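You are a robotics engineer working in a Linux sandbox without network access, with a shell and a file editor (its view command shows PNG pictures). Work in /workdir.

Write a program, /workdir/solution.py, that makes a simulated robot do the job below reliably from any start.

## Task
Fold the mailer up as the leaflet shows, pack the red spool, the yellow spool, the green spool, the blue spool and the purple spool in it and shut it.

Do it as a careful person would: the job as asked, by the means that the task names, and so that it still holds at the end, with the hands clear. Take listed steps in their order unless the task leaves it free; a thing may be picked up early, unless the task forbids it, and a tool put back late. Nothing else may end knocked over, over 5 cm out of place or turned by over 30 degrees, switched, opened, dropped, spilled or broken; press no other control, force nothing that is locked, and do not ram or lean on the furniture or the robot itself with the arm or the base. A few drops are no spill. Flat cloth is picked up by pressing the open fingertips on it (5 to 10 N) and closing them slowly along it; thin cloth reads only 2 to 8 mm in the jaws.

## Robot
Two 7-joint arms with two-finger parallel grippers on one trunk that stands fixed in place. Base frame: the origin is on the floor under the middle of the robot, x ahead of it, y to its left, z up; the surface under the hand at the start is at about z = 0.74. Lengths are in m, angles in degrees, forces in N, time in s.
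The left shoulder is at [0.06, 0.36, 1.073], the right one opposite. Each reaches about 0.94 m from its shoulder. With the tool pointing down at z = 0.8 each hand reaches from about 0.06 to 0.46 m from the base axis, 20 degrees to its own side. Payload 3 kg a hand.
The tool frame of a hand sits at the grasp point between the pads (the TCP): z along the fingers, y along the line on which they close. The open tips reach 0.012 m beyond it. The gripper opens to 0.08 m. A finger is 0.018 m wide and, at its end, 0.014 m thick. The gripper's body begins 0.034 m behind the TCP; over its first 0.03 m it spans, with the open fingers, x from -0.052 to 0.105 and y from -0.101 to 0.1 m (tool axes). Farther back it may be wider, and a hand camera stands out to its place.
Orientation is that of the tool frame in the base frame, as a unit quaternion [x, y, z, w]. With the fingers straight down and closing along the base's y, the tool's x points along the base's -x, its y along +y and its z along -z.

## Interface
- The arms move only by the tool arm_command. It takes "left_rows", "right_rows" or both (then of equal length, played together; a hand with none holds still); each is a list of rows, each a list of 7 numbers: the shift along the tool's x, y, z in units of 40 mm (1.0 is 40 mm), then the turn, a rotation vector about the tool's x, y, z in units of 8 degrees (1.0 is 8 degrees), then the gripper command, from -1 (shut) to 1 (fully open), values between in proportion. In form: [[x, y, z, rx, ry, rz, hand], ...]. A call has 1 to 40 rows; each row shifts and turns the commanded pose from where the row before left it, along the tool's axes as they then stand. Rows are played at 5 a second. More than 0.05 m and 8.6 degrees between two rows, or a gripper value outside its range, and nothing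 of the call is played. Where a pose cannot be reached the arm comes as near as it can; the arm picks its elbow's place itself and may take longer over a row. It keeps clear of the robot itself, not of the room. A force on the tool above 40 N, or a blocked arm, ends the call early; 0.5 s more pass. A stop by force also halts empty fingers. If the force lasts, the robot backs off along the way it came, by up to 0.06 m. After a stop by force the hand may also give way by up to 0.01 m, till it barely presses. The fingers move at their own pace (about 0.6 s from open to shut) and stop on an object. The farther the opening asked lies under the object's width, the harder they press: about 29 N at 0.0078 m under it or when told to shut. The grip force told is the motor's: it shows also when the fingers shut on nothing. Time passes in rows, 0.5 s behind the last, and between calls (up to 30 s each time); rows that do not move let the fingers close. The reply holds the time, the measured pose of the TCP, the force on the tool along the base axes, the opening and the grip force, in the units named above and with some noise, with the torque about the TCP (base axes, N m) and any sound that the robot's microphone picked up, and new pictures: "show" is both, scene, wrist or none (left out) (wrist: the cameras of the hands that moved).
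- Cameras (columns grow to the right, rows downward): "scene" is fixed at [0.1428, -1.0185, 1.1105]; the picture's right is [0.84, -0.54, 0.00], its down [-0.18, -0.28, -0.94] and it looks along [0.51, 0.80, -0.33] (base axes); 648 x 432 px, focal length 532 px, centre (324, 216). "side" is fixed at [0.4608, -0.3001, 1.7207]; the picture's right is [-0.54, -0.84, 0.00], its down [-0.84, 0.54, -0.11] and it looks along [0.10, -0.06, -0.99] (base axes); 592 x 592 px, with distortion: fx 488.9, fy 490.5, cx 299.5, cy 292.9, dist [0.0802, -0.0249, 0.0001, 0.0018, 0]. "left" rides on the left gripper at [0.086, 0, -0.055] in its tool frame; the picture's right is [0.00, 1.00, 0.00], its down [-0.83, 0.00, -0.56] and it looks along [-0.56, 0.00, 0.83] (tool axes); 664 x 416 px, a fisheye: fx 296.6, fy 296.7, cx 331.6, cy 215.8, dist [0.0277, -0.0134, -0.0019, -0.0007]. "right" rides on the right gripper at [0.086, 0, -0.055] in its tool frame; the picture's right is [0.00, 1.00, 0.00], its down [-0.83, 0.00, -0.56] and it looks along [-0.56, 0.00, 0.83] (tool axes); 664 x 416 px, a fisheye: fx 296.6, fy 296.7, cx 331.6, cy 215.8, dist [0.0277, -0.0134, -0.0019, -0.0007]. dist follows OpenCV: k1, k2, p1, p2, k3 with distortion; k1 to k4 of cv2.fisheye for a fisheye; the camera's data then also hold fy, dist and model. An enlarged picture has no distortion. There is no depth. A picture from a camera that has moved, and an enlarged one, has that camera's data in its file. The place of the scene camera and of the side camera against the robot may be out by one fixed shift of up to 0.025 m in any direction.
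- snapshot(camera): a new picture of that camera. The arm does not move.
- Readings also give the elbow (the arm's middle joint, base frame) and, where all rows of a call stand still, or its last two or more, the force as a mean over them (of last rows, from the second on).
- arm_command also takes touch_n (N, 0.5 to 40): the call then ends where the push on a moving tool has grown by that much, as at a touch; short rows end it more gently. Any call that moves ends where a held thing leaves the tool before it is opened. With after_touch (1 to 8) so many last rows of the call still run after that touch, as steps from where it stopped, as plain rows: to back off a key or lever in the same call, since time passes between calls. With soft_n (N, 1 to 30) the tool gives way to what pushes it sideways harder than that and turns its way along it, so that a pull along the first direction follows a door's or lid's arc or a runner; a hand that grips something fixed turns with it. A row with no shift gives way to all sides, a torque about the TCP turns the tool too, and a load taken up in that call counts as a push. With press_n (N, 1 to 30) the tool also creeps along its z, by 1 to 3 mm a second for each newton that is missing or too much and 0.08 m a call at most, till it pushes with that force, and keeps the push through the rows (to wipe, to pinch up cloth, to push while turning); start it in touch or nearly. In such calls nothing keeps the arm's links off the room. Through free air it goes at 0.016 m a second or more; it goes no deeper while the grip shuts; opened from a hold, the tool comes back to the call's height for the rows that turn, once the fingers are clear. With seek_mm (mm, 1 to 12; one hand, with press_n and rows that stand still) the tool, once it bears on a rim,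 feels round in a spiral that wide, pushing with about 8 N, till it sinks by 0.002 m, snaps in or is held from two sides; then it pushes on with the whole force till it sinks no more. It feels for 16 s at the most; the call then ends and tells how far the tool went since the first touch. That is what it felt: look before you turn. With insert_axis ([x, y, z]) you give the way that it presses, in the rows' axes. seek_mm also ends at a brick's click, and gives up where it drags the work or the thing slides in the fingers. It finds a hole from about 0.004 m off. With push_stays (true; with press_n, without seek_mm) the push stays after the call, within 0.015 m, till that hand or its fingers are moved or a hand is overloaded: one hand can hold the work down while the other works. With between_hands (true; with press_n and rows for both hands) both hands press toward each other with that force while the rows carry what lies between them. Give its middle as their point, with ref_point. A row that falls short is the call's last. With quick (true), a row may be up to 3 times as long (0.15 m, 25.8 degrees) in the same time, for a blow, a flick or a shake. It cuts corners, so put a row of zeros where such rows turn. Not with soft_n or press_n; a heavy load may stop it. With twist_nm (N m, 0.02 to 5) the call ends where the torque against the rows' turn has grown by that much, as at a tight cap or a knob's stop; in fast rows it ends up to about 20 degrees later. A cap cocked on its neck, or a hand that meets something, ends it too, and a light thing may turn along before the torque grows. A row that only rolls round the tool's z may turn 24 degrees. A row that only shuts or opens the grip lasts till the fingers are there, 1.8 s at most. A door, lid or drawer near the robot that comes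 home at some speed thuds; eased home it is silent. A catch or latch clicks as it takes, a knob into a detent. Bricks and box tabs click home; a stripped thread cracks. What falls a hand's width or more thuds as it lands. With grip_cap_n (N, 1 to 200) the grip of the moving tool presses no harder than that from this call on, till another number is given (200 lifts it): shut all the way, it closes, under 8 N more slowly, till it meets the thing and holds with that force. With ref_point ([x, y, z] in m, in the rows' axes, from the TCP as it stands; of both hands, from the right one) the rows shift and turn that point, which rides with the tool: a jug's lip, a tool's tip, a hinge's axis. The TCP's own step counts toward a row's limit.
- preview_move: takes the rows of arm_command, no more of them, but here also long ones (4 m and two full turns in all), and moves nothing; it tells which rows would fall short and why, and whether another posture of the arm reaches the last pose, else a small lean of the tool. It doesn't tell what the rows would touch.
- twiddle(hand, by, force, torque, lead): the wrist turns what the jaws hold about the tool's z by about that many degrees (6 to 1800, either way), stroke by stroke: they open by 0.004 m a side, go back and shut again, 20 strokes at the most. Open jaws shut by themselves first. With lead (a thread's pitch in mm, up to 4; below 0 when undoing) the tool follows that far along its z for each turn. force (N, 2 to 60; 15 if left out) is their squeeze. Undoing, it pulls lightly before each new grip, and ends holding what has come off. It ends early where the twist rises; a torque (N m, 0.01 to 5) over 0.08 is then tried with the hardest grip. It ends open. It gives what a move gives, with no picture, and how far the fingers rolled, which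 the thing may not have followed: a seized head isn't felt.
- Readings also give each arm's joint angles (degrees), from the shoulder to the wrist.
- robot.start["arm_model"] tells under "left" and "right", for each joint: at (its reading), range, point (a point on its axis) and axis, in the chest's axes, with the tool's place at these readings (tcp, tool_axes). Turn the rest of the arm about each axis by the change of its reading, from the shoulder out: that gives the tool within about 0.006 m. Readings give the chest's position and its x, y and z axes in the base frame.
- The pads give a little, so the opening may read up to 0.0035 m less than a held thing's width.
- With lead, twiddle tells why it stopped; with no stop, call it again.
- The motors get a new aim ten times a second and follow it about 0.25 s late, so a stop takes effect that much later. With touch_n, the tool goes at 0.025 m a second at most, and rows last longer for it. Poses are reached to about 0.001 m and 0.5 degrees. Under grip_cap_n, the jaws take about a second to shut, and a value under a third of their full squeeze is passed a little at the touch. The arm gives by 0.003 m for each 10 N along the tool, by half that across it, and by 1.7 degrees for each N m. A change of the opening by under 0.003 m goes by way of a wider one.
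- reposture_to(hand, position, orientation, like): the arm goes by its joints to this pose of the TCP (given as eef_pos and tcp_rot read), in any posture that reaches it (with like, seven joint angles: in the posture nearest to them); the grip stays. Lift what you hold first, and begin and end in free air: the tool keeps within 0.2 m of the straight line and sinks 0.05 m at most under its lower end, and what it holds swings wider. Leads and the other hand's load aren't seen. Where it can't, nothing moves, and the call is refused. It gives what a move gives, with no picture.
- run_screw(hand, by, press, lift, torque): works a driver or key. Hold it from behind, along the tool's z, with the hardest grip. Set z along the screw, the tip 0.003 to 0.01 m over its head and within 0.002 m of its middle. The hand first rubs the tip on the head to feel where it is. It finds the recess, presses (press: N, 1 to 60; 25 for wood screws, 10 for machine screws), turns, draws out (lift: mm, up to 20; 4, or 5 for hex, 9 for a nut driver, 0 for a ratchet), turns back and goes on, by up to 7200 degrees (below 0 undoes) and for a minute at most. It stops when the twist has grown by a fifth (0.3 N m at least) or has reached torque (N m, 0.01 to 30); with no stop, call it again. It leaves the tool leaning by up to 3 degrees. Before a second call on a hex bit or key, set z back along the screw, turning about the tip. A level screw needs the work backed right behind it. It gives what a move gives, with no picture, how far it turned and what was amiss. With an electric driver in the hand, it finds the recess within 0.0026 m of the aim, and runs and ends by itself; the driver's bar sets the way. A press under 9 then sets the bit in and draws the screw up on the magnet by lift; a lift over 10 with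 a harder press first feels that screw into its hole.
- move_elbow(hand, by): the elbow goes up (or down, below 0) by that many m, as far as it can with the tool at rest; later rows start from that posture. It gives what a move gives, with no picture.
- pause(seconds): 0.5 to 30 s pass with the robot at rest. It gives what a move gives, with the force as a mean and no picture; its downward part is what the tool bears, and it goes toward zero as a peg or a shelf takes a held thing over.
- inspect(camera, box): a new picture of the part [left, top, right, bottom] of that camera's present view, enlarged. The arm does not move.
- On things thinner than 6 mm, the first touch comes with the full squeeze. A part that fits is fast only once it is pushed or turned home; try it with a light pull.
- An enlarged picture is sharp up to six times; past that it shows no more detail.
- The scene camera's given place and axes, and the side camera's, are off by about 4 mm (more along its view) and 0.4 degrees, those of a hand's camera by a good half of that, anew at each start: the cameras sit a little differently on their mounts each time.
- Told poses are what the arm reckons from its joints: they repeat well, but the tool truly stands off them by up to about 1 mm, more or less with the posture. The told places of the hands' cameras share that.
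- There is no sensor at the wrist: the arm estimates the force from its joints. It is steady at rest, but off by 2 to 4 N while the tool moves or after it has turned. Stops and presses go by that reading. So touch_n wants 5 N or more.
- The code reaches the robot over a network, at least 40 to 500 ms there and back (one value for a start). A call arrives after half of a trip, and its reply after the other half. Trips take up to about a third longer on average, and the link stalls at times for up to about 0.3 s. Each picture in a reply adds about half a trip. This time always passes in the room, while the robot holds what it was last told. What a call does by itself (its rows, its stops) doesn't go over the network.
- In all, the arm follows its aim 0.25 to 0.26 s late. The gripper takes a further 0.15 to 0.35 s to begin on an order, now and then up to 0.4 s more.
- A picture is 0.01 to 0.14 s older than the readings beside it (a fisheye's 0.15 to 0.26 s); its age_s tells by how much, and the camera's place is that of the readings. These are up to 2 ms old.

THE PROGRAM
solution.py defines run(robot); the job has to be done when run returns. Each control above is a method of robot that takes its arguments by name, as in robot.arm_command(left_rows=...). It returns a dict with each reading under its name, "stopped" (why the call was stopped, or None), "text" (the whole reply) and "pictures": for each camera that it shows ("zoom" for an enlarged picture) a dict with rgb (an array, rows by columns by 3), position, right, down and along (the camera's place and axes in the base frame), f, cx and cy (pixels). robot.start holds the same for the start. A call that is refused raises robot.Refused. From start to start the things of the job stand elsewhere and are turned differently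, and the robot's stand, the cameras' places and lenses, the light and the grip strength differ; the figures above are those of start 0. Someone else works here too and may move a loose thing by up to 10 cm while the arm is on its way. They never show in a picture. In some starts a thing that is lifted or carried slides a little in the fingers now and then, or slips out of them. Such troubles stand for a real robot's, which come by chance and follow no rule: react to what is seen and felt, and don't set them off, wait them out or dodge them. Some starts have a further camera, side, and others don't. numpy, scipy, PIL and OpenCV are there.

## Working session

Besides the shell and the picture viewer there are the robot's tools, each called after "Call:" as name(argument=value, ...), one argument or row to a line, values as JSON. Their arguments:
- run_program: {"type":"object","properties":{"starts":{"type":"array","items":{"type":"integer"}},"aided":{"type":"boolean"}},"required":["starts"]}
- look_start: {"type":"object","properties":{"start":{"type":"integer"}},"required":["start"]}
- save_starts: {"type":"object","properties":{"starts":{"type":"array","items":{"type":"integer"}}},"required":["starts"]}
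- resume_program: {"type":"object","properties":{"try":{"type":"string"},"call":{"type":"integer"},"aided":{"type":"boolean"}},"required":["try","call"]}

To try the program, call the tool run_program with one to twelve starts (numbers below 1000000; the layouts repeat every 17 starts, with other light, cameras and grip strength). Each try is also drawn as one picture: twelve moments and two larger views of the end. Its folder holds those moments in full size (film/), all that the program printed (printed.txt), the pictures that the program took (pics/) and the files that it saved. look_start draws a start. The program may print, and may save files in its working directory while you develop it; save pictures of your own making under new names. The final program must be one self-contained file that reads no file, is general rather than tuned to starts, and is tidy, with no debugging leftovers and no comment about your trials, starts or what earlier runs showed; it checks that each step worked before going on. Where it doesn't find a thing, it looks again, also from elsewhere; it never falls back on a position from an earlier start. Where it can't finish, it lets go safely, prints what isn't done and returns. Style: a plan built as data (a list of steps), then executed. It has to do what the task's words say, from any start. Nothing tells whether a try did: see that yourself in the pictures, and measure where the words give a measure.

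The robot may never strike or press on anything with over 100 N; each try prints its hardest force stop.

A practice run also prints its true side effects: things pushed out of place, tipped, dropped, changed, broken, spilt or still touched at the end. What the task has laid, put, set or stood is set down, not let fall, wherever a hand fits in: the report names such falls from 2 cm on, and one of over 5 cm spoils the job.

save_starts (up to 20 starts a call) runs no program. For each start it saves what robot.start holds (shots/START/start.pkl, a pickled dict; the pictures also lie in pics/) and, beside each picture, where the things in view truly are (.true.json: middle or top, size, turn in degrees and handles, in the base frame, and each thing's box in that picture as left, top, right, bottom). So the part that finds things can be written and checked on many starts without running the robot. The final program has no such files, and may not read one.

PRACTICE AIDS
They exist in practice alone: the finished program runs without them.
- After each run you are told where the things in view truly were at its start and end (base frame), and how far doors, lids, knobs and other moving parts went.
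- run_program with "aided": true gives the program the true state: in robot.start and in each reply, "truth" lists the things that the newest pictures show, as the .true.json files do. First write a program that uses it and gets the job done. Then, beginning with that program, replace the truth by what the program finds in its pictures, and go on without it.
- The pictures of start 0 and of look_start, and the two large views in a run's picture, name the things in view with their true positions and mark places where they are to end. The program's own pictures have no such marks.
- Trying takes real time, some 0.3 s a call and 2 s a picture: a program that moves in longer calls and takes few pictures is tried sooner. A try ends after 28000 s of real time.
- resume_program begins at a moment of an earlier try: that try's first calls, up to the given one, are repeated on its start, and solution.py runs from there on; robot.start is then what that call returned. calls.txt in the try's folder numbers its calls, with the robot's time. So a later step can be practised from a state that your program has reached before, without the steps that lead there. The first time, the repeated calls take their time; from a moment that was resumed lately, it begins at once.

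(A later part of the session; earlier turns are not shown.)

```bash
cd /workdir && cat src/model.py && cat src/plan.py && cat src/dev.py
```

```text
# ---------------------------------------------------------------- the mailer's shape

CARD = 2.8            # its thickness
Panel = namedtuple("Panel", "parent crease out outline")    # in the flat blank, in the mailer's axes


def mirrored(*right_half):
    return [*right_half, *((-x, y) for x, y in reversed(right_half))]


def side_panels(hand):
    s, side = SIDE[hand], hand + " side"
    panels = {
        "side": ("floor", (91.5, 0), (1, 0), [(91.5, -63.2), (136.5, -63.2), (136.5, 63.2), (91.5, 63.2)]),
        "back ear": (side, (0, 63.2), (0, 1), [(94.6, 63.2), (134.7, 63.2), (134.7, 95.5), (125, 115), (94.6, 115)]),
        "front ear": (side, (0, -63.2), (0, -1),
                      [(94.6, -122.6), (125, -122.6), (134.7, -102.5), (134.7, -63.2), (94.6, -63.2)]),
        "wing": ("lid", (87, 0), (1, 0), [(87, 117.5), (95, 119), (110, 134), (124.3, 158), (124.3, 213), (87, 227)]),
    }
    return {f"{hand} {name}": Panel(parent, *(np.multiply(points, (s, 1)) for points in shape))
            for name, (parent, *shape) in panels.items()}


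PANELS = {
    "floor": Panel(None, None, None, mirrored((91.5, -66.5), (91.5, 66.5))),
    "front wall": Panel("floor", (0, -66.5), (0, -1), mirrored((93, -111.6), (93, -66.5))),
    "wall top": Panel("front wall", (0, -111.6), (0, -1), mirrored((88.5, -118.5), (88.5, -111.6))),
    "inner wall": Panel("wall top", (0, -118.5), (0, -1),
                        mirrored((33, -162), (34, -165), (67, -165), (68, -162), (86, -162), (88.5, -118.5))),
    "back wall": Panel("floor", (0, 66.5), (0, 1), mirrored((93, 66.5), (93, 112))),
    "lid": Panel("back wall", (0, 112), (0, 1), mirrored((87, 112), (87, 235))),
    "flap": Panel("lid", (0, 235), (0, 1), mirrored((82.5, 235), (71, 271))),
    **side_panels("left"),
    **side_panels("right"),
}
MIDDLE = np.array([0, 53.0, 0])       # of the flat blank

SLOTS = [[(s * 32, -58.5), (s * 68.5, -58.5), (s * 68.5, -62.7), (s * 32, -62.7)] for s in (-1, 1)]
CREASES = list(PANELS)[1:]
FINE = 4              # cells to the mm in the blank's map


def blank_map():
    """Which panel lies where in the flat blank (counted from 1), from (-140, -170) on."""
    cells = np.zeros((445 * FINE, 280 * FINE), np.uint8)
    outlines = [*enumerate((panel.outline for panel in PANELS.values()), 1), *((0, slot) for slot in SLOTS)]
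    for number, outline in outlines:
        cv2.fillPoly(cells, [np.int32(np.round(np.add(outline, (140, 170)) * FINE))], number)
    return cells


def edge_marks(spacing=6):
    """Points along all edges of the flat panels, on both faces: panel, place, and the edge's direction."""
    marks = []
    for index, outline in [*enumerate(panel.outline for panel in PANELS.values()), *((0, slot) for slot in SLOTS)]:
        for p, q in zip(np.array(outline), np.roll(outline, -1, 0)):
            count = int(apart(p, q) / spacing)
            marks += [(index, *(p + (q - p) * (i + 0.5) / count), z, *unit(q - p), 0)
                      for i in range(count) for z in (0, CARD)]
    marks = np.array(marks)
    return marks[:, 0].astype(int), marks[:, 1:4], marks[:, 4:]


BLANK_MAP = blank_map()
MARK_PANEL, MARK_PLACE, MARK_ALONG = edge_marks()
DOTS = 7 * np.argwhere(BLANK_MAP.T[::7 * FINE, ::7 * FINE, None])    # points all over the panels
DOT_PANEL, DOT_PLACE = BLANK_MAP[DOTS[:, 1] * FINE, DOTS[:, 0] * FINE] - 1, DOTS - (140, 170, -CARD / 2)


class Shape:
    """The mailer in space, for a state: x, y, heading and the angles of its creases."""

    def __init__(self, state):
        frame = Frame(*state[:3])
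        placed = {"floor": (frame.axes, frame.origin)}
        for name, angle in zip(CREASES, state[3:]):
            parent, crease, out, _ = PANELS[name]
            (axes, origin), hinge = placed[parent], np.array([*crease, CARD / 2])
            folded = axes @ turn([angle * out[1], -angle * out[0], 0])
            placed[name] = folded, origin + (axes - folded) @ hinge
        self.axes, self.origins = map(np.array, zip(*placed.values()))
        self.marks = np.einsum("nij,nj->ni", self.axes[MARK_PANEL], MARK_PLACE) + self.origins[MARK_PANEL]

    def at(self, panel, points):
        index = list(PANELS).index(panel)
        return self.origins[index] + np.asarray(points) @ self.axes[index].T

    def dots(self):
        return np.einsum("nij,nj->ni", self.axes[DOT_PANEL], DOT_PLACE) + self.origins[DOT_PANEL]

    def directions(self):
        return np.einsum("nij,nj->ni", self.axes[MARK_PANEL], MARK_ALONG)

    def depth(self, eye, points):
        """How far it is from the eye to the card, in the direction of each point."""
        rays, nearest = unit(points - eye), np.full(len(points), np.inf)
        for number, (axes, origin) in enumerate(zip(self.axes, self.origins), 1):
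            start, ways = (eye - origin) @ axes, rays @ axes
            for face in (0, CARD):
                far = (face - start[2]) / (ways[:, 2] + 1e-12)
                column = np.clip((start[0] + far * ways[:, 0] + 140) * FINE + 0.5, 0, 280 * FINE - 1).astype(int)
                row = np.clip((start[1] + far * ways[:, 1] + 170) * FINE + 0.5, 0, 445 * FINE - 1).astype(int)
                nearest = np.where((BLANK_MAP[row, column] == number) & (0 < far) & (far < nearest), far, nearest)
        return nearest


# ---------------------------------------------------------------- the table

CELL = 4
GRID = np.stack(np.mgrid[200:1000:CELL, -820:300:CELL, 0:1], -1)[:, :, 0].astype(float)
BLANK = mirrored((88, -165), (135, -122), (137, 115), (125, 213), (71, 271))    # a line round the flat blank


def cell_of(points):
    cells = np.round((points[..., :2] - GRID[0, 0, :2]) / CELL)
    return tuple(np.clip(cells, 0, np.subtract(GRID.shape[:2], 1)).astype(int).T)


def cover(frame, *outlines):
    """The table's cells under these outlines, which are told in the mailer's axes."""
    cells = np.zeros(GRID.shape[:2], np.uint8)
    for outline in outlines:
        corners = (frame.to_base([(x, y, 0) for x, y in outline]) - GRID[0, 0]) / CELL
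        cv2.fillPoly(cells, [np.int32(corners[:, 1::-1].round())], 1)
    return cells > 0


def room_from(cells):
    """For each of the table's cells, how far it is from these."""
    return cv2.distanceTransform(np.uint8(~cells), cv2.DIST_L2, 5) * CELL


def distance_from(point):
    return apart(np.moveaxis(GRID, -1, 0), point)


# ---------------------------------------------------------------- the job

class Job:
    """What is known of the mailer, the spools and the table."""

    def __init__(self, robot):
        self.arms = Arms(robot)
        self.frame = None
        self.spot = None
        self.angles = dict.fromkeys(CREASES, 0.0)
        self.spools = {}
        self.picked = {}
        self.cluttered = None
        self.mounts = {hand: np.zeros(6) for hand in HANDS}
        self.wood = {hand: View(hand, robot.start["pictures"][hand], {}).wood for hand in HANDS}

    @staticmethod
    def require(condition, complaint):
        if not condition:
            raise Trouble(complaint)

    def state(self):
        return np.r_[self.frame.pose, [self.angles[name] for name in CREASES]]

    def take(self, state):
        self.frame, self.angles = Frame(*state[:2], wrap(state[2])), dict(zip(CREASES, state[3:]))

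    def front_edge(self):
        """How far the inner wall's free edge is from the floor's front crease, and at what slope."""
        _, y, z = self.frame.from_base(Shape(self.state()).at("inner wall", (0, -162, 0)))
        return np.hypot(y + 66.5, z), np.degrees(np.arctan2(z, -66.5 - y))

    def view(self, hand):
        picture = self.arms.note(self.arms.robot.snapshot(camera=hand))["pictures"][hand]
        view = View(hand, picture, {h: self.arms.measured(h) for h in HANDS}, self.wood[hand])
        view.mount(self.mounts[hand])
        return view

    def views_from(self, stations):
        views = []
        for aims in stations:
            self.arms.travel(aims, min(a[2] for a in aims.values()))
            views += map(self.view, aims)
        return views

    def look(self, *hands, loose=(), expect=()):
        self.angles.update(expect)
        self.locate([self.view(hand) for hand in hands], loose)

    def locate(self, views, loose=()):
        """Fit the mailer to these views. The loose creases may stand at any angle, and it may have been moved."""

        def fitted(pose):
            state = np.r_[pose, self.state()[3:]]
            for crease in loose:
                state = scan(views, state, crease, self.cluttered)
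            doubt = [4, 4, 2, *(8 if name in loose or self.angles[name] > 4 else 0 for name in CREASES)]
            state, _, agreement = fit(views, state, self.mounts, doubt)
            return agreement, state

        self.agreement, state = fitted(self.frame.pose)
        if self.agreement < 0.8:
            elsewhere = max(map(fitted, search(views, state, (120, 120, 30))[:2]), key=lambda result: result[0])
            if elsewhere[0] > max(self.agreement + 0.1, 0.55):
                self.agreement, state = elsewhere
        self.require(self.agreement > 0.35, "the mailer isn't to be seen")
        self.take(state)

    def look_at_spools(self, hand):
        """Note the spools that stand near this hand, and tell which they are."""
        view = self.view(hand)
        seen = {colour: place for colour, place in find_spools([view], PLACES).items()
                if apart(place, view.eye) < 1.2 * view.eye[2]}
        self.spools.update(seen)
        return seen

    def spool_cells(self, but=None, radius=19):
        cells = np.zeros(GRID.shape[:2], bool)
        for colour, place in self.spools.items():
            if colour != but:
                cells |= distance_from(place) < radius
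        return cells


STATIONS = [{"left": aim((420, -60, 290), 0, opening=80), "right": aim((400, -480, 290), 0, opening=80)},
            {"left": aim((600, -80, 290), -70, opening=80), "right": aim((620, -560, 290), 70, opening=80)},
            {"left": aim((560, 130, 290), -120, opening=80), "right": aim((620, -300, 290), 120, opening=80)},
            {"left": aim((400, -200, 290), -90, opening=80), "right": aim((420, -640, 290), 90, opening=80)}]


def look_round(job):
    """Views of the table from high up: from two places, and from more while a spool is missing."""
    views = job.views_from(STATIONS[:2])
    for aims in STATIONS[2:]:
        if len(find_spools(views, PLACES)) < len(PLACES):
            views += job.views_from([aims])
    return views


def survey(job):
    """Find the blank, the spools and the free part of the table."""
    views = look_round(job)
    flat = np.zeros(len(CREASES))
    fits = [fit(views, np.r_[pose, flat], job.mounts, np.r_[10, 10, 5, flat], 1)
            for pose in search(views, np.r_[560, -330, 0, flat], (210, 270, 180))]
    state, mounts, agreement = max(fits, key=lambda result: result[2])
    job.require(agreement > 0.7, "the flat mailer isn't to be seen")
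    job.take(state)
    job.mounts = mounts
    for view in views:
        view.mount(mounts[view.hand])
    job.spools = find_spools(views, PLACES)
    job.require(len(job.spools) == len(PLACES), "a spool isn't to be seen")
    job.cluttered = find_clutter(views, (room_from(cover(job.frame, BLANK)) < 6) | job.spool_cells(radius=30))


def calibrate(job):
    """See the flat blank from three sides with each hand, which tells how the cameras sit on their mounts."""
    views = job.views_from([{hand: job.frame.aim((s * x, y, 130), s * yaw) for hand, s in SIDE.items()}
                            for x, y, yaw in ((125, 170, 150), (110, 40, 90), (130, -40, 20))])
    state, mounts, agreement = fit(views, job.state(), job.mounts, np.r_[5, 5, 2, np.zeros(len(CREASES))], 1)
    job.require(agreement > 0.7, "the flat mailer isn't where it was put")
    job.take(state)
    job.mounts = mounts


# Where each spool goes in the box, and the yaw of the hand that sets it down.
PLACES = {"red": (-50, -7, 90), "yellow": (0, -7, 90), "green": (50, -7, 90), "blue": (31, 32, 0), "purple": (-31, 32, 0)}

Step = namedtuple("Step", "name act arguments", defaults=[()])
PLAN = [
    Step("find the things", survey),
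    Step("bring the blank between the hands", bring_blank),
    Step("calibrate the cameras", calibrate),
    Step("fold the right side up", fold_side, ["right"]),
    Step("fold the left side up", fold_side, ["left"]),
    Step("fold the left ears in", fold_ears, ["left"]),
    Step("fold the right ears in", fold_ears, ["right"]),
    Step("lift the front wall", lift_front),
    Step("roll the inner wall over", roll_front),
    Step("seat the tabs", seat_front),
    Step("raise the back wall and the lid", raise_lid),
    Step("fold the wings and the flap in", fold_wings_and_flap),
    *(Step(f"pack the {colour} spool", pack, [colour, *place]) for colour, place in PLACES.items()),
    Step("shut the lid", shut),
]


def let_go(job):
    """Put back a spool that is still held, release the card, and back the hands out, the lower one last."""
    arms = job.arms
    for hand in sorted(HANDS, key=lambda hand: -arms.aim[hand][2]):
        if has_spool(arms, hand):
            put(job, hand, job.picked[hand], OVER_WALL)
        free = changed(arms.aim[hand], opening=40 if 1 < arms.opening(hand) < 40 else None, pace=EASY)
        back = free.copy()
        back[:3] -= 80 * tcp_of(free)[1][:, 2] * (free[2] < OVER_LID - 5)
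        with suppress(Trouble):
            arms.go(hand, free, free, free, back)
    unwind_wrist(job)
    for hand in ("right", "left"):
        now = arms.aim[hand]
        arms.travel({hand: ASIDE[hand]}, OVER_LID if job.angles["back wall"] > 15 else now[2])


def find_again(job):
    """Look for the mailer and the spools anew."""
    views = look_round(job)
    job.locate(views, ["back wall", "lid"] if job.angles["inner wall"] > 45 else ["left side", "right side", "front wall"])
    job.spools.update(find_spools(views, PLACES))


def attempt(job, step):
    """Do a step. After a mishap let go, look again and start it anew. Tells whether it is done."""
    for mishaps in range(3):
        try:
            if mishaps:
                let_go(job)
                if job.frame:
                    find_again(job)
            unwind_wrist(job)
            step.act(job, *step.arguments)
            return True
        except (Trouble, job.arms.robot.Refused) as trouble:
            print(f"Couldn't {step.name}: {trouble}")
    return False


def run(robot):
    job, left_to_do = Job(robot), list(PLAN)
    while left_to_do and attempt(job, left_to_do[0]):
        left_to_do.pop(0)
    if left_to_do:
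        print("Not done:", "; ".join(step.name for step in left_to_do))
    attempt(job, Step("take the hands away", let_go))

# ---- development helpers (aided) ----
import pickle, traceback
np.set_printoptions(precision=1,suppress=True,linewidth=200)
TR={}; FRESH=[]; SHOTS=[]; NOW={'step':''}; USE_TRUTH=False; VERBOSE=True
TN={k:'mailer '+k.replace('wing','lid wing').replace('flap','lid flap') for k in CREASES}
AB={k:''.join(w[0] for w in k.split()) for k in CREASES}
def log(*a): open('log.txt','a').write(' '.join(str(x) for x in a)+'\n')
def _take(r):
    if r.get('truth'):
        FRESH[:]=[t['name'] for t in r['truth']]
        for t in r['truth']: TR[t['name']]=t
def true_frame():
    m=TR['mailer']; c=np.array(m['centre'][:2])*1e3; a=m['yaw']
    return Frame(*c,wrap(a+90))
def true_state():
    ang={k:TR.get(TN[k],{}).get('now',0) for k in CREASES}
    if 'mailer back wall' not in FRESH and 'mailer lid' in FRESH:
        p=true_frame().from_base(np.array(TR['mailer lid']['pivot'])*1e3-TABLE_Z*UP); ang['back wall']=np.degrees(np.arctan2(p[2]-1.4,p[1]-66.5)); TR.setdefault('mailer back wall',{})['now']=ang['back wall']
    return np.r_[true_frame().pose,[ang[k] for k in CREASES]]
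def show(st,fresh=True):
    return f"{st[0]:.0f},{st[1]:.0f},{st[2]:.0f} "+' '.join(f"{AB[k]}{v:.0f}" for k,v in zip(CREASES,st[3:]) if abs(v)>1.5 and not (k in TRAY and abs(v-90)<2.5) and (not fresh or TN[k] in FRESH or k=='back wall'))
_note=Arms.note; CALLS=[0]
def note(self,r):
    _take(r); CALLS[0]+=1
    if r.get('stopped'): log('  STOP',r['stopped'][:130])
    extra=[l for l in r.get('text','').split('\n') if l and not l.startswith(('t:','left_','right_','chest','left joints','right joints','stopped in','stops so far')) and 'times; it has' not in l]
    _note(self,r)
    if not r.get('pictures'):
        if extra: log('  TEXT',' / '.join(extra)[:200])
        if VERBOSE and NOW.get('job') and NOW['job'].frame:
            fr=true_frame() if 'mailer' in TR else NOW['job'].frame
            log(f" .{CALLS[0]} {self.reading['t']:.0f}s",show(true_state())+f" t{TR['mailer']['tilt']}" if 'mailer' in TR else '',*[f"| {fr.from_base(self.measured(h)[:3]).round()} F{(self.force(h)@fr.axes).round()} o{self.opening(h):.0f} j{self.reading[h+'_joint angles'][4]:.0f}" for h in HANDS])
    return r
Arms.note=note
_view=Job.view
def view(self,hand):
    v=_view(self,hand); p=dict(v.picture); p['rgb']=cv2.imencode('.png',p['rgb'])[1]
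    rec=dict(step=NOW['step'],call=CALLS[0],hand=hand,picture=p,hands=v.hands,wood=v.wood,mount=self.mounts[hand],truth=true_state() if 'mailer' in TR else None,spools={c:np.array(TR[c+' spool']['centre'])*1e3 for c in PLACES if c+' spool' in TR},prior=self.state() if self.frame else None,look=NOW.get('look'))
    pickle.dump(rec,open('looks.pkl','ab')); return v
Job.view=view
_locate=Job.locate
def locate(self,views,loose=()):
    pickle.dump(dict(locate=len(views),loose=loose,prior=self.state(),call=CALLS[0],step=NOW['step']),open('looks.pkl','ab'))
    try: _locate(self,views,loose)
    except Trouble as e:
        log('  LOOK TROUBLE',e,self.agreement)
        if not USE_TRUTH: raise
    st=self.state(); who=''.join(v.hand[0] for v in views)
    if 'mailer' in TR:
        t=true_state(); log(f'  look{CALLS[0]}',who,f'{self.agreement:.2f} err',(st-t)[:3],show(st,False))
        if USE_TRUTH: self.take(t)
    else: log(f'  look{CALLS[0]}',who,f'{self.agreement:.2f}',show(st,False))
Job.locate=locate
_te=trace_ear
def trace_ear(v,s,n):
    a=_te(v,s,n); log('  ear',AB[n],a); return a
_wb=watch_box
def watch_box(job):
    _wb(job); log('  box',*[f"{c[0]}{job.frame.from_base([*p,0])[:2].round()}" for c,p in job.spools.items()])
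_las=Job.look_at_spools
def las(self,hand):
    seen=_las(self,hand); log('  spools',hand[0],*[f"{c}{p-np.array(TR[c+' spool']['centre'][:2])*1e3 if c+' spool' in TR else p.round()}" for c,p in seen.items()]); return seen
Job.look_at_spools=las
_attempt=attempt
def print(*a):
    import builtins,sys
    e=sys.exc_info()[1]
    log('TROUBLE',*[str(x)[:150] for x in a],[(f.name,f.lineno) for f in traceback.extract_tb(e.__traceback__)][1:] if e else '')
def attempt(job,step):
    NOW['step']=step.name; NOW['job']=job; log('##',step.name,CALLS[0],round(job.arms.reading['t']))
    ok=_attempt(job,step)
    if ok and step.act in (survey,calibrate): log('  mounts',*job.mounts.values(),'err',job.frame.pose-true_frame().pose if 'mailer' in TR else '')
    if ok and step.act is bring_blank: log('  spot',job.spot.pose)
    if ok: pickle.dump((step.name,CALLS[0],{k:(v.pose if isinstance(v,Frame) else v) for k,v in vars(job).items() if k!='arms'},job.arms.aim),open('jobs.pkl','ab'))
    return ok
_run=run
def run(robot):
    _take(robot.start)
    try: _run(robot)
    except Exception: log(traceback.format_exc()[-900:])

_play=Arms.play; CHUNK={}
def play(self,tracks,patience):
    n=CHUNK.get(NOW['step'],40)
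    for i in range(0,len(next(iter(tracks.values())))-1,n): _play(self,{h:t[i:i+n+1] for h,t in tracks.items()},patience)
Arms.play=play
def revive(robot,saved):
    _take(robot.start); name,CALLS[0],d,aims=pickle.loads(saved); job=Job.__new__(Job); job.arms=Arms(robot); job.arms.aim=aims
    for k,v in d.items(): setattr(job,k,Frame(*v) if k in('frame','spot') else v)
    for k in CREASES: TR.setdefault(TN[k],{'now':job.angles[k]})
    job.arms.trim(*HANDS); job.arms.travel({h:changed(job.arms.aim[h],z=max(job.arms.aim[h][2],30)) for h in HANDS},0)
    return job,[s.name for s in PLAN].index(name)+1
```

```bash
cd /workdir && cat src/eyes.py
```

```text
# ---------------------------------------------------------------- seeing

# Tints, as (log red/green, log green/blue) against that of the table's wood.
TINTS = {"wood": (0, 0), "grey": (-0.17, -0.27), "red": (0.38, -0.25), "yellow": (-0.03, 0.19),
         "green": (-0.33, -0.18), "blue": (-0.25, -0.51), "purple": (-0.01, -0.5)}
# The gripper's parts besides its fingers, as boxes in its tool axes: body, plug, camera, wrist.
HAND_BOXES = [((-30, -104, -100), (30, 104, -30)), ((-56, -36, -85), (-28, 36, -42)),
              ((40, -24, -95), (110, 24, -38)), ((-65, -65, -330), (65, 65, -100))]


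class View:
    """A hand camera's picture, with the places of that camera and of the two hands."""

    def __init__(self, hand, picture, hands, wood=None):
        self.hand, self.picture, self.hands = hand, picture, hands
        rgb = np.float32(picture["rgb"])
        self.light = cv2.GaussianBlur(rgb.min(2), (0, 0), 0.7)
        linear = cv2.GaussianBlur(rgb, (0, 0), 1.3) ** 2
        flare = 0.6 * np.percentile(linear[:, 100:560].min(2), 0.1)
        tint = -np.diff(np.log(np.maximum(linear - flare, 0) + 100), axis=2) / 2
        middle = tint[20:280:3, 120:540:3].reshape(-1, 2)
        warm = middle.sum(1) > np.percentile(middle.sum(1), 85) - 0.2
        self.wood = np.median(middle[warm], 0) if wood is None else wood
        self.kind = np.uint8(np.argmin([np.sum((tint - np.float32(self.wood + t)) ** 2, 2) for t in TINTS.values()], 0))
        self.kind[self.light > 165] = list(TINTS).index("grey")    # glare has no tint
        self.mount(np.zeros(6))

    def mount(self, error):
        """Set the camera's place, given its shift and turn on its mount."""
        told = np.c_[self.picture["right"], self.picture["down"], self.picture["along"]]
        self.eye = 1000 * np.array(self.picture["position"]) - TABLE_Z * UP + told @ error[:3]
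        self.axes = told @ turn(error[3:])

    def project(self, points):
        lens, seen = self.picture, (points - self.eye) @ self.axes
        off = np.hypot(seen[..., 0], seen[..., 1]) + 1e-9
        angle = np.minimum(np.arctan2(off, seen[..., 2]), 1.5)
        bent = angle * np.polyval([*lens["dist"][::-1], 1], angle ** 2)
        return seen[..., :2] * (bent / off)[..., None] * (lens["f"], lens["fy"]) + (lens["cx"], lens["cy"])

    def frames(self, pixels, margin=6):
        """Whether these pixels lie in the picture and in the fisheye's circle."""
        lens, height = self.picture, len(self.light)
        inside = np.hypot(pixels[..., 0] - lens["cx"], pixels[..., 1] - lens["cy"]) < lens["cx"] - 8 - margin
        return inside & (pixels[..., 1] > margin) & (pixels[..., 1] < height - margin)

    def light_at(self, pixels):
        return cv2.remap(self.light, np.float32(pixels), None, cv2.INTER_LINEAR, borderMode=cv2.BORDER_REPLICATE)

    def shows(self, points, *kinds):
        """Whether the picture has one of these tints at each of the points."""
        pixels = self.project(points)
        framed = self.frames(pixels, 2)
        column, row = np.moveaxis((pixels * framed[..., None] + 0.5).astype(int), -1, 0)
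        return framed & np.isin(list(TINTS), kinds)[self.kind[row, column]]

    def hidden(self, points):
        """Whether a hand stands between the camera and each of the points."""
        hidden = np.zeros(len(points), bool)
        for hand, pose in self.hands.items():
            (tcp, axes), gap = tcp_of(pose), pose[6] / 2
            boxes = [((-11, s * (gap - 2), back), (11, s * (gap + thick), front))
                     for s in (-1, 1) for thick, back, front in ((17, -8, 14), (27, -36, -8))]
            start, ways = (self.eye - tcp) @ axes, (points - self.eye) @ axes + 1e-9
            for box in boxes + HAND_BOXES[:1 if hand == self.hand else None]:
                crossings = (np.array(box)[:, None] - start) / ways
                hidden |= np.maximum(crossings.min(0).max(1), 0) < np.minimum(crossings.max(0).min(1), 1)
        return hidden


Edges = namedtuple("Edges", "marks across pixels offsets noise")


def find_edges(view, shape, reach):
    """Seek the card's outline within reach mm of where the shape has it.

    Gives the marks on that outline, and for each the way across it in the picture, where it was found,
    how many pixels off that is (infinite for none), and how many pixels off it may well be.
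    """
    marks = np.flatnonzero(view.frames(view.project(shape.marks)))
    points = shape.marks[marks]
    far = np.linalg.norm(points - view.eye, axis=1)
    pixel = far / view.picture["f"]
    out = unit(np.cross(points - view.eye, shape.directions()[marks]))
    depths = np.array([shape.depth(view.eye, points + s * 0.4 * out) for s in (-1, 1)])
    out[depths[0] > depths[1]] *= -1
    keep = np.flatnonzero((abs(depths.min(0) - far) < 8) & np.isinf(depths.max(0)))
    keep = keep[np.isinf(shape.depth(view.eye, (points + 3.5 * pixel[:, None] * out)[keep])) & ~view.hidden(points[keep])]
    marks, points, out, pixel = marks[keep], points[keep], out[keep], pixel[keep]
    pixels = view.project(points)
    across = unit(view.project(points + out) - pixels)
    if not len(marks):
        return Edges(marks, across, pixels, pixel, pixel)

    limit = np.clip(reach / pixel, 2.5, 24)[:, None]
    steps = np.arange(-27, 27.1, 0.5)
    light = view.light_at(pixels[:, None] + steps[:, None] * across[:, None])
    drop = np.roll(light, 2, 1) - np.roll(light, -2, 1)
    contrast = np.log((np.roll(light, 5, 1) + 8) / (np.roll(light, -5, 1) + 8))
    before, after = np.roll(drop, 1, 1), np.roll(drop, -1, 1)
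    peaks = (drop >= before) & (drop > after) & (abs(steps) <= limit) & (contrast > 0.25)
    best = np.arange(len(marks)), np.argmax(peaks * drop / (1 + (steps / limit) ** 2), 1)
    offsets = steps[best[1]] + 0.25 * (after - before)[best] / np.maximum(2 * drop - before - after, 1e-6)[best]
    offsets = np.where(peaks[best], offsets, 0)
    return Edges(marks, across, pixels + offsets[:, None] * across, np.where(peaks[best], offsets, np.inf),
                 np.hypot(0.5, 0.4 / pixel))


def fit(views, state, mounts, doubt, mount_doubt=0.0):
    """Fit the mailer's state, and the cameras' mounts, to the outlines in these views.

    doubt tells how far off each number of the state may be. Also gives the share of the outline that was found.
    """
    prior = np.r_[state, mounts["left"], mounts["right"]]
    doubt = np.r_[doubt, np.tile(np.multiply(mount_doubt, (2, 2, 3, 0.3, 0.3, 0.3)), 2)]
    guess, nudges = prior.copy(), np.diag(doubt)[doubt > 0]

    def unpack(numbers):
        errors = dict(zip(HANDS, numbers[-12:].reshape(2, 6)))
        for view in views:
            view.mount(errors[view.hand])
        return numbers[:-12], errors

    def misses(numbers):
        marks = Shape(unpack(numbers)[0]).marks
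        return np.concatenate([np.sum((e.pixels - view.project(marks[e.marks])) * e.across, 1) / e.noise
                               for view, e in zip(views, edges)])

    for reach in (10, 7, 4, 2.5, 2):
        shape = Shape(unpack(guess)[0])
        edges = [find_edges(view, shape, reach) for view in views]
        found, miss = np.concatenate([np.isfinite(e.offsets) for e in edges]), misses(guess)
        slopes = np.array([(miss - misses(guess + 0.01 * nudge)) / 0.01 for nudge in nudges]).T
        gone, step = (guess - prior)[doubt > 0] / doubt[doubt > 0], np.zeros(len(nudges))
        for tolerance in (reach * 1.5, reach, reach / 2, reach / 2):
            weighted = slopes.T * found / (1 + ((miss - slopes @ step) / tolerance) ** 2) / 6
            step = np.linalg.solve(weighted @ slopes + np.eye(len(step)), weighted @ miss - gone)
        guess += step @ nudges
    agreement = np.sum(found & (abs(misses(guess)) < 2.5)) / max(len(found), 30)
    return *unpack(guess), agreement


def scan(views, state, crease, cluttered):
    """The state with this crease at the angle that best tells where card hides the bare table."""
    index = 3 + CREASES.index(crease)
    trials = np.tile(state, (14, 1))
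    trials[1:, index] = range(0, 121, 10)
    shapes = [Shape(trial) for trial in trials]
    dots = np.array([shape.dots() for shape in shapes])
    probes = dots[1:, np.ptp(dots, axis=0).max(1) > 10].reshape(-1, 3)
    probes = probes[::len(probes) // 900 + 1]
    wrong = 0
    for view in views:
        backdrops = view.eye + (probes - view.eye) * view.eye[2] / np.maximum(view.eye[2] - probes[:, 2:], 1)
        seen = probes[view.frames(view.project(probes)) & ~view.hidden(probes) & ~cluttered[cell_of(backdrops)]]
        card = view.shows(seen, "grey")
        wrong += np.array([np.sum(np.isfinite(shape.depth(view.eye, seen)) != card) for shape in shapes])
    wrong[0] -= 0.04 * len(probes)
    return trials[np.argmin(wrong)]


def trace_ear(view, state, ear):
    """An ear's angle, from its cut top edge, which shows as a dark line over the card."""
    edge = MARK_PLACE[(MARK_PANEL == list(PANELS).index(ear)) & (abs(MARK_PLACE[:, 0]) > 125) & (MARK_PLACE[:, 2] == 0)]
    comb = edge + np.arange(-6, 10)[:, None, None] * UP
    trial, angles, darkness = state.copy(), range(0, 131, 2), []
    for trial[3 + CREASES.index(ear)] in angles:
        light = view.light_at(view.project(Shape(trial).at(ear, comb)))
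        darkness.append((np.minimum(light[:-8], light[8:]) - light[4:-4]).mean(1).max())
    return angles[np.argmax(darkness)] if max(darkness) > 15 else 0


def search(views, state, span):
    """The poses within span of the state's at which the mailer best covers card, with bare wood round it."""
    frame, shape = Frame(*state[:3]), Shape(state)
    inside = frame.from_base(shape.dots()[::13])
    cells = np.stack(np.mgrid[-200:200:12, -220:320:12, 0:1], -1).reshape(-1, 3)
    gap = np.linalg.norm(cells[:, None] - frame.from_base(shape.marks[::4]), axis=2).min(1)
    around = cells[(gap > 6) & (gap < 30)][::2]
    outside = [around[np.isinf(shape.depth(view.eye, frame.to_base(around)))] for view in views]

    def merit(poses):
        def placed(points):
            c, s = cos(poses[:, 2:] - 90), sin(poses[:, 2:] - 90)
            x, y, z = points.T
            return np.stack([poses[:, :1] + c * x - s * y, poses[:, 1:2] + s * x + c * y, 0 * c + z], -1)

        return sum(view.shows(placed(inside), "grey").sum(1) - view.shows(placed(ring), "grey").sum(1)
                   for view, ring in zip(views, outside))

    def lattice(middle, half, step):
        axes = [m + s * np.arange(-(h // s), h // s + 1) for m, h, s in zip(middle, half, step)]
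        return np.stack(np.meshgrid(*axes), -1).reshape(-1, 3)

    coarse = np.array([30, 30, 15])
    poses = lattice(state[:3], span, coarse)
    merits, best = merit(poses).astype(float), []
    for _ in range(4):
        pose = poses[np.argmax(merits)]
        merits[(np.hypot(*(poses - pose)[:, :2].T) < 70) & (abs(wrap(poses[:, 2] - pose[2])) < 40)] = -np.inf
        for part in (2, 4, 8):
            near = lattice(pose, 2 * coarse / part, coarse / part)
            pose = near[np.argmax(merit(near))]
        best.append(pose)
    return best


def find_spools(views, colours):
    """Where the spools of these colours stand, of those that are seen."""
    radius = np.hypot(*np.mgrid[-10:11, -10:11]) * CELL
    disc, ring = radius < 17, (radius > 28) & (radius < 38)
    pattern = np.float32(disc / disc.sum() - 1.5 * ring / ring.sum())
    patch = np.stack(np.mgrid[-34:35, -34:35, 0:1], -1).reshape(-1, 3)
    middles, places = GRID + 11 * UP, {}
    for colour in colours:
        sightings = []
        for view in views:
            likeness = cv2.filter2D(np.float32(view.shows(middles, colour)), -1, pattern)
            likeness[distance_from(view.eye) > 1.5 * view.eye[2]] = 0
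            if likeness.max() > 0.55:
                points = middles.reshape(-1, 3)[np.argmax(likeness)] + patch
                middle = points[view.shows(points, colour)].mean(0)
                sightings.append((likeness.max() - apart(middle, view.eye) / view.eye[2] / 4, *middle[:2]))
        if sightings:
            places[colour] = np.array(max(sightings)[1:])
    return places


def find_clutter(views, known):
    """The table's cells that aren't seen to be bare, leaving out the known ones and small stains."""
    bare = known | np.all([np.any([view.shows(GRID + z * UP, "wood") for view in views], 0) for z in (0, 28)], 0)
    block = cv2.getStructuringElement(cv2.MORPH_ELLIPSE, (11, 11))
    return cv2.morphologyEx(cv2.medianBlur(np.uint8(~bare), 5), cv2.MORPH_OPEN, block) > 0
```

```bash
cd /workdir && cat src/fold.py
```

```text
# ---------------------------------------------------------------- folding the tray

OVER_TRAY, OVER_LID = 65, 215         # safe heights for the fingertips
SKIM = 0.4                            # a fingertip that pushes the card's edge stays this far off the table
UNWOUND, ELBOW_OUT = [0, 0, 0, 160, 0, 20, -80], [-65, 50, 75, 145, -70, 42, -28]    # postures of the right arm


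def unwind_wrist(job):
    """Work near the right shoulder can turn that wrist over, which shortens the arm's reach."""
    arms = job.arms
    if abs(arms.twist()) > 105:
        arms.travel({"left": ASIDE["left"]}, OVER_TRAY)
        arms.travel({"right": aim((380, -340, 130), 90, (-12, 0))}, 130)
        arms.reposture(UNWOUND)


def hold(job, hand, x, y, other, lean=12):
    """Press the card on the table with one hand, while the other hand goes to the aim other.

    The right elbow is swung out for this, so that the left wrist gets past that forearm.
    """
    arms, s = job.arms, SIDE[hand]

    def at(z, pace, lean=lean):
        return job.frame.aim((s * x, y, z), 90 * s, (lean * s, 0), pace=pace, contact=(FINGER_HALF * s, 0))

    arms.travel({hand: at(105, FAST, 12), OTHER[hand]: job.frame.aim((-s * 150, 0, 105), -90 * s)}, OVER_TRAY)
    if hand == "right" and arms.twist() > -45:
        arms.reposture(ELBOW_OUT)
    job.look(*HANDS)
    arms.travel({hand: at(7, BRISK), OTHER[hand]: other}, 0)
    arms.go(hand, at(0, CREEP), at(-5, SLOW))


def fold_side(job, hand):
    """Catch the side's edge with a fingertip, lift it, then get under it and push it well past upright."""
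    arms, s, name, length = job.arms, SIDE[hand], hand + " side", 45

    def at(out, z, pace=EASY):
        lean = s * np.interp(out, [-14, 5], [12, 0]), 0
        return job.frame.aim((s * (91.5 + out), 0, z), 90 * s, lean, pace=pace, contact=(-s * FINGER_HALF, 0))

    hold(job, OTHER[hand], 55, 0, at(length + 7, OVER_TRAY, FAST))
    job.look(hand, loose=[name])
    if job.angles[name] < 15:
        level, bite = arms.feel_table({hand: at(length + 6, 0)})[hand] + SKIM, length - 5
        arms.go(hand, *[at(length + 6, level)] * 2,
                *(at(bite * cos(a), bite * sin(a) + level, SLOW) for a in (0, *range(0, 56, 5))),
                *(at((length + 5) * cos(a), length * sin(a) - 5) for a in (43, 27)))
    arms.go(hand, at(length + 5, 3),
            *(at((length - 2) * cos(a), length * sin(a) - 10) for a in range(20, 91, 10)),
            *(at(35 * cos(a) + 1.4 * sin(a), 1.4 + 35 * sin(a) - 1.4 * cos(a)) for a in np.linspace(97, 142, 7)))
    arms.wait(4)
    arms.go(hand, *(at(35 * cos(a), 35 * sin(a)) for a in (120, 100, 80, 50)), at(length, OVER_TRAY, FAST))
    job.look(hand, loose=[name], expect={name: 79})
    job.require(job.angles[name] > 45, f"the {name} doesn't stand")


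# How an ear is swept: its end of the side, where the finger pushes it, how far the hand turns with it, its last lean
# outward, its first and last lean toward the lid, how far it is swept at each try, and the least angle it may rest at.
Sweep = namedtuple("Sweep", "end radius z follow outward leans angles least")
SWEEPS = {"back": Sweep(1, 43, 18, 0, 0, (0, 12), (165, 167, 169), 76),
          "front": Sweep(-1, 33, 14, 50, 15, (8, -4), (113, 120, 127), 63)}


def fold_ears(job, hand):
    """Sweep a side's two ears round their corners, pushing low down so that the side stays upright."""
    arms, s = job.arms, SIDE[hand]
    ears = {f"{hand} {end} ear": sweep for end, sweep in SWEEPS.items()}

    def at(sweep, a, z=None, pace=EASY):
        e, turned = sweep.end, np.clip(a, 0, sweep.follow)
        inward, outward = sweep.radius * sin(a) - 1.4 * cos(a), sweep.radius * cos(a) + 1.4 * sin(a)
        corner = turn(s * e * turned * UP) @ [s * FINGER_HALF * np.clip((a - turned - 90) / 20, -1, 1), -e * FINGER, 0]
        lean = s * np.interp(a, [70, 130], [13, sweep.outward]), np.interp(a, [45, 95], sweep.leans)
        return job.frame.aim((s * (91.5 - inward), e * (63.2 + outward), z or sweep.z), s * (90 + e * turned), lean,
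                             pace=pace, contact=corner[:2])

    beside = job.frame.aim((s * 115, 0, 95), s * 90)
    hold(job, OTHER[hand], 68, 0, beside)
    for tries in range(4):
        view = job.view(hand)
        job.locate([view])
        job.angles.update({name: trace_ear(view, job.state(), name) for name in ears})
        to_do = [sweep for name, sweep in ears.items() if job.angles[name] < sweep.least]
        if not to_do:
            return
        job.require(tries < 3, "an ear springs back")
        for sweep in to_do:
            arms.travel({hand: at(sweep, -27, pace=BRISK)}, 72)
            arms.go(hand, *(at(sweep, a) for a in np.linspace(0, sweep.angles[tries], 8)))
            arms.wait(2)
            arms.go(hand, *(at(sweep, a) for a in np.linspace(sweep.angles[tries], 45, 5)[1:]), at(sweep, 45, 72, FAST))
        arms.go(hand, beside)


def lift_front(job):
    """Lift the blank's front edge with a fingertip, so that it stays off the table."""
    arms = job.arms

    def at(out, z, pace=SLOW):
        return job.frame.aim((-20, -66.5 - out, z), -90, pace=pace, contact=(0, FINGER))

    hold(job, "right", 76, 30, at(115, OVER_TRAY, FAST), lean=4)
    for strokes in range(5):
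        job.look("left", loose=["front wall", "wall top"])
        length, slope = job.front_edge()
        if slope > 11:
            return
        job.require(strokes < 4, "the front wall lies flat")
        level = arms.feel_table({"left": at(length + 6, 0)})["left"] + SKIM
        arc = [(90.5 - 0.05 * a, max(a, slope - 4)) for a in (0, *range(0, 61, 3))]
        arms.go("left", *[at(length + 6, level)] * 2,
                *(at(r * cos(a), r * sin(a) + level, 6 if a else SLOW) for r, a in arc),
                *(at((length + 8) * cos(a), length * sin(a) - 5, EASY) for a in (50, 35, 20)), at(115, OVER_TRAY, FAST))
        job.angles.update({"front wall": 20, "wall top": 8})


def roll_front(job):
    """Curl the front over the ears with one finger, and pinch the inner wall against the outer one.

    The front is bent to a hook first, and pressed level before it is quite upright: else it throws the ears inward.
    """
    arms = job.arms

    def leading(y, z, pace=8):
        return job.frame.aim((-6, y - FINGER - 21, z), -90, opening=42, pace=pace)

    def trailing(y, z, opening):
        return job.frame.aim((-6, y + opening / 2, z), -90, opening=opening, pace=SLOW)

    hold(job, "right", 75, 108, leading(-180, OVER_TRAY, FAST))
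    job.look("left")
    length, slope = job.front_edge()
    y, z = -66.5 - length * cos(slope), max(length * sin(slope) - 11, 2)
    curl = (y, z), (-138, 38), (-121, 50), (-105, 56), (-84, 65), (-61, 67), (-45, 62)
    arms.travel({"left": leading(y - 15, z, BRISK)}, 0)
    arms.go("left", *(leading(*point) for point in curl if point[0] >= y))
    job.look(*HANDS, expect={"front wall": 82, "wall top": 54, "inner wall": 12,
                             "left front ear": 94, "right front ear": 94})
    down = (-73, 44, 38), (-72, 40, 38), (-68.5, 28, 38), (-68, 21, 31), (-68, 7, 31)
    arms.go("left", leading(-37, 52, SLOW), leading(-36, 45, SLOW), *(trailing(*point) for point in down))
    for _ in range(3):
        arms.go("left", *[trailing(-69, 7, 24)] * 3, *[trailing(-64, 7, 0)] * 4)
        if arms.opening("left") < 11.5:
            break
    job.require(7 < arms.opening("left") < 11.5, "the inner wall isn't rolled in")


def seat_front(job):
    """Work the tabs into their slots, by bearing down on the pinched walls and easing the pinch. Then press them home."""
    arms = job.arms

    def at(z, opening, pace=SLOW):
        return job.frame.aim((-6, -63, z), -90, opening=opening, pace=pace)

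    for _ in range(6):
        arms.go("left", *[at(7, 0)] * 4, at(-1, 0, 3), *[at(-1, 11)] * 4, at(7, 11))
        if arms.clicks >= 2:
            break
    arms.go("left", *[at(7, 30)] * 3, at(OVER_TRAY, 30, BRISK), *[at(OVER_TRAY, 0)] * 2, at(54, 0, EASY), at(38, 0))
    arms.go("left", at(OVER_TRAY, 0, EASY))
    job.require(arms.clicks >= 2, "the tabs haven't clicked home")
    job.angles.update(dict.fromkeys(TRAY, 90))


TRAY = ["front wall", "wall top", "inner wall",
        *(f"{hand} {name}" for hand in HANDS for name in ("side", "front ear", "back ear"))]


# ---------------------------------------------------------------- folding the lid

LID_PARTS = ["left wing", "right wing", "flap"]


def raise_lid(job):
    """Tip the tray by its front wall, so that a finger gets under the lid, and swing the lid up."""
    arms = job.arms

    def wall(z, opening=0, tilt=0, pace=SLOW):
        point = -40, -67.9 + 4.8 * cos(tilt) - z * sin(tilt), z * cos(tilt) + 4.8 * sin(tilt)
        return job.frame.aim(point, -90, (0, -tilt), opening, pace)

    def under(a, x=56, pace=20):
        point = x, 66.5 + 180 * cos(a) + FINGER * min(1, a / 50), 180 * sin(a)
        return job.frame.aim(point, 90, (38, 0), pace=pace, contact=(-FINGER_HALF, 0))

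    arms.travel({"left": wall(70, 34, pace=FAST), "right": under(17, 112, FAST)}, OVER_TRAY)
    job.look("left")
    arms.travel({"left": wall(8, 34, pace=BRISK)}, 0)
    arms.go("left", wall(5, 34), *[wall(5)] * 5, *(wall(5, tilt=a) for a in np.linspace(0, 17, 9)))
    arms.go("right", under(17, pace=EASY))
    arms.move({"right": [under(a) for a in np.linspace(18, 32, 9)],
               "left": [*(wall(5, tilt=a) for a in np.linspace(17, 0, 9)), wall(-5)]})
    arms.go("right", *(under(a) for a in range(35, 111, 5)))
    arms.wait(2.5)
    arms.go("right", *(under(a) for a in range(100, 44, -11)), under(45, 170, FAST))
    arms.go("left", wall(5), *[wall(5, 34)] * 3, wall(70, 34, pace=BRISK))
    view_lid(job, expect={"back wall": 44, "lid": 8})
    job.require(job.angles["back wall"] > 28, "the back wall isn't up")


def view_lid(job, *loose, expect=()):
    """Look at the open box from both sides."""
    job.arms.travel({hand: job.frame.aim((SIDE[hand] * 170, 70, OVER_LID), SIDE[hand] * 50, opening=60)
                     for hand in HANDS}, 0)
    job.look(*HANDS, loose=["back wall", "lid", *loose], expect=expect)


def lid_axes(back, lid):
    """The middle of the lid's hinge, the way out along the lid, and the way its inside faces."""
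    out = np.array([0, cos(back + lid), sin(back + lid)])
    return np.array([0, 66.5 + 45.5 * cos(back), 1.4 + 45.5 * sin(back)]), out, np.cross(ACROSS, out)


class Fold(namedtuple("Fold", "frame point along out inward slant yaw")):
    """A crease in the air: a point of it, its direction, the way out along the flat panel and the way it folds."""

    def aim(self, angle, radius, opening, ahead=0.0, pace=EASY):
        """Jaws astride the panel as it stands at this angle, reaching in at a slant from the crease's end."""
        panel = self.out * cos(angle) + self.inward * sin(angle)
        normal = self.inward * cos(angle) - self.out * sin(angle)
        z = -self.along * cos(self.slant) - panel * sin(self.slant)
        x = panel * cos(self.slant) - self.along * sin(self.slant)
        tip = self.frame.to_base(self.point + radius * panel + ahead * normal)
        return aim_along(tip, self.frame.axes @ np.c_[x, np.cross(z, x), z], self.yaw, opening, pace)

    def swing(self, start, end):
        return [self.aim(a, 26, 0) for a in np.linspace(start, end, abs(end - start) // 7 + 2)[1:]]


def fold_wings_and_flap(job):
    """Crease the wings and the flap, one hand at a time, while the other hand steadies the lid by a wing."""
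    arms = job.arms
    hinge, out, inward = lid_axes(job.angles["back wall"], job.angles["lid"])
    wings = {hand: Fold(job.frame, hinge + 80 * out + 87 * s * ACROSS, out, s * ACROSS, inward, 55, 30 * s)
             for hand, s in SIDE.items()}
    flap = Fold(job.frame, hinge + 123 * out + 48 * ACROSS, ACROSS, out, inward, 55, -20)

    def let_go(hand):
        return [*[wings[hand].aim(0, -16, 42, 4)] * 3, wings[hand].aim(0, 55, 42, 4)]

    def take_flat(wing):
        return [wing.aim(0, 70, 60, pace=FAST), wing.aim(0, 48, 60), wing.aim(0, 26, 60), *[wing.aim(0, 26, 0)] * 5]

    def press_on_lid(wing):
        return [wing.aim(0, 55, 42, 4, FAST), wing.aim(0, 25, 42, 4), wing.aim(0, -16, 42, 4, 6),
                *[wing.aim(0, -16, 0, 1.5)] * 5]

    flat = [hand for hand in ("right", "left") if job.angles[hand + " wing"] < 40]
    arms.move({hand: take_flat(wing) if hand in flat else press_on_lid(wing) for hand, wing in wings.items()})
    job.require(min(map(arms.opening, HANDS)) > 1, "a wing isn't in the jaws")
    for hand in flat:
        wing = wings[hand]
        arms.go(hand, *wing.swing(0, 112))
        arms.wait(2)
        arms.go(hand, *wing.swing(112, 66), *[wing.aim(66, 26, 25)] * 3, wing.aim(66, 55, 25),
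                *(wing.aim(a, 55, 42, 4) for a in np.linspace(66, 0, 10)[1:-1]), *press_on_lid(wing))
        job.angles[hand + " wing"] = 102
    over = let_go("right")[-1]
    over[:3] += 95 * job.frame.axes @ out
    arms.go("right", *let_go("right"), changed(over, pace=FAST), flap.aim(0, 62, 44, pace=FAST), flap.aim(0, 26, 44),
            *[flap.aim(0, 26, 0)] * 5)
    job.require(arms.opening("right") > 1, "the flap isn't in the jaws")
    arms.go("right", *flap.swing(0, 104))
    arms.go("right", *flap.swing(104, 55))
    arms.go("left", *let_go("left"))
    arms.go("right", *[flap.aim(55, 26, 25)] * 3, flap.aim(55, 75, 25))
    view_lid(job, *LID_PARTS, expect={"flap": 54})
    job.require(min(job.angles[name] for name in LID_PARTS) > 35, "the wings and the flap don't stay folded")


# ---------------------------------------------------------------- shutting

def shut(job):
    """Swing the lid over with the right hand, tuck the flap in with the left, and press the lid home."""
    arms, jaw_line = job.arms, np.array([-sin(15), cos(15)])

    def behind(back, lid, along, pace=EASY, opening=80):
        """The front finger against the outside of the lid."""
        hinge, out, inward = lid_axes(back, lid)
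        return job.frame.aim(hinge + along * out - 3 * inward + 32 * ACROSS, 105, 25 * jaw_line, opening, pace,
                             contact=-(opening / 2 + FINGER) * jaw_line)

    def astride(ajar, gap, above=0, pace=SLOW):
        """The front finger on the lid, the rear finger gap behind the back wall."""
        z = 48.4 + (68.5 - gap) * np.tan(np.radians(ajar)) + above
        return job.frame.aim((29, gap, z), 105, 25 * jaw_line, 80, pace, contact=-40 * jaw_line)

    def steady(z, pace, y=-68):
        return job.frame.aim((-108, y, z), 0, (0, -37), 80, pace)

    def tuck(ajar, droop, along=27, pace=SLOW):
        y = 66.5 - 123 * cos(ajar) - along * cos(droop) - 1.4 * sin(droop)
        z = 46.9 + 123 * sin(ajar) - along * sin(droop) + 1.4 * cos(droop)
        return job.frame.aim((-15, y, z), 0, (0, -23), 76, pace, contact=(0, FINGER_HALF))

    view_lid(job)
    resting = job.angles["back wall"], job.angles["lid"], 110
    start = behind(*resting, FAST, 0)
    start[:3] += job.frame.axes @ [0, 32, 0]
    arms.travel({"right": changed(start, z=OVER_LID), "left": steady(56, BRISK)}, 85)
    arms.go("left", steady(40, SLOW))
    arms.go("right", start, *(behind(*stage, 20, 0) for stage in np.linspace(resting, (85, 14, 97), 7)),
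            *[behind(85, 14, 97, FAST)] * 3, *(behind(90, lid, 90) for lid in np.linspace(15, 53, 8)))
    arms.go("left", steady(52, SLOW, -72), steady(60, BRISK, -110), job.frame.aim((-15, -112, 75), 0, (0, -23), 76))
    arms.trim("left")
    job.look("left", expect={"back wall": 91, "lid": 50})
    arms.go("right", astride(30, 4), astride(20, 4), astride(20, 0))
    arms.go("left", tuck(21, 0, 42, EASY), *(tuck(21, droop) for droop in range(5, 96, 15)))
    arms.move({"left": [tuck(17, 98, 25), tuck(13, 102, 19)], "right": [astride(16, 0), astride(11, 0)]})
    arms.go("left", job.frame.aim((-15, -100, 60), 0, (0, -23), 76, EASY))
    arms.go("right", astride(10, 3), astride(3, 3))
    job.require(arms.force("right")[2] < 18, "the flap stands on the front wall")
    arms.go("right", astride(0, 4, -2))
    arms.wait(3)
    arms.go("right", astride(0, 6, 10), astride(0, 10, 70, BRISK))
    view_lid(job, expect={"back wall": 88, "lid": 92, "flap": 88})
    job.require(job.angles["back wall"] + job.angles["lid"] > 175, "the lid stands ajar")
```

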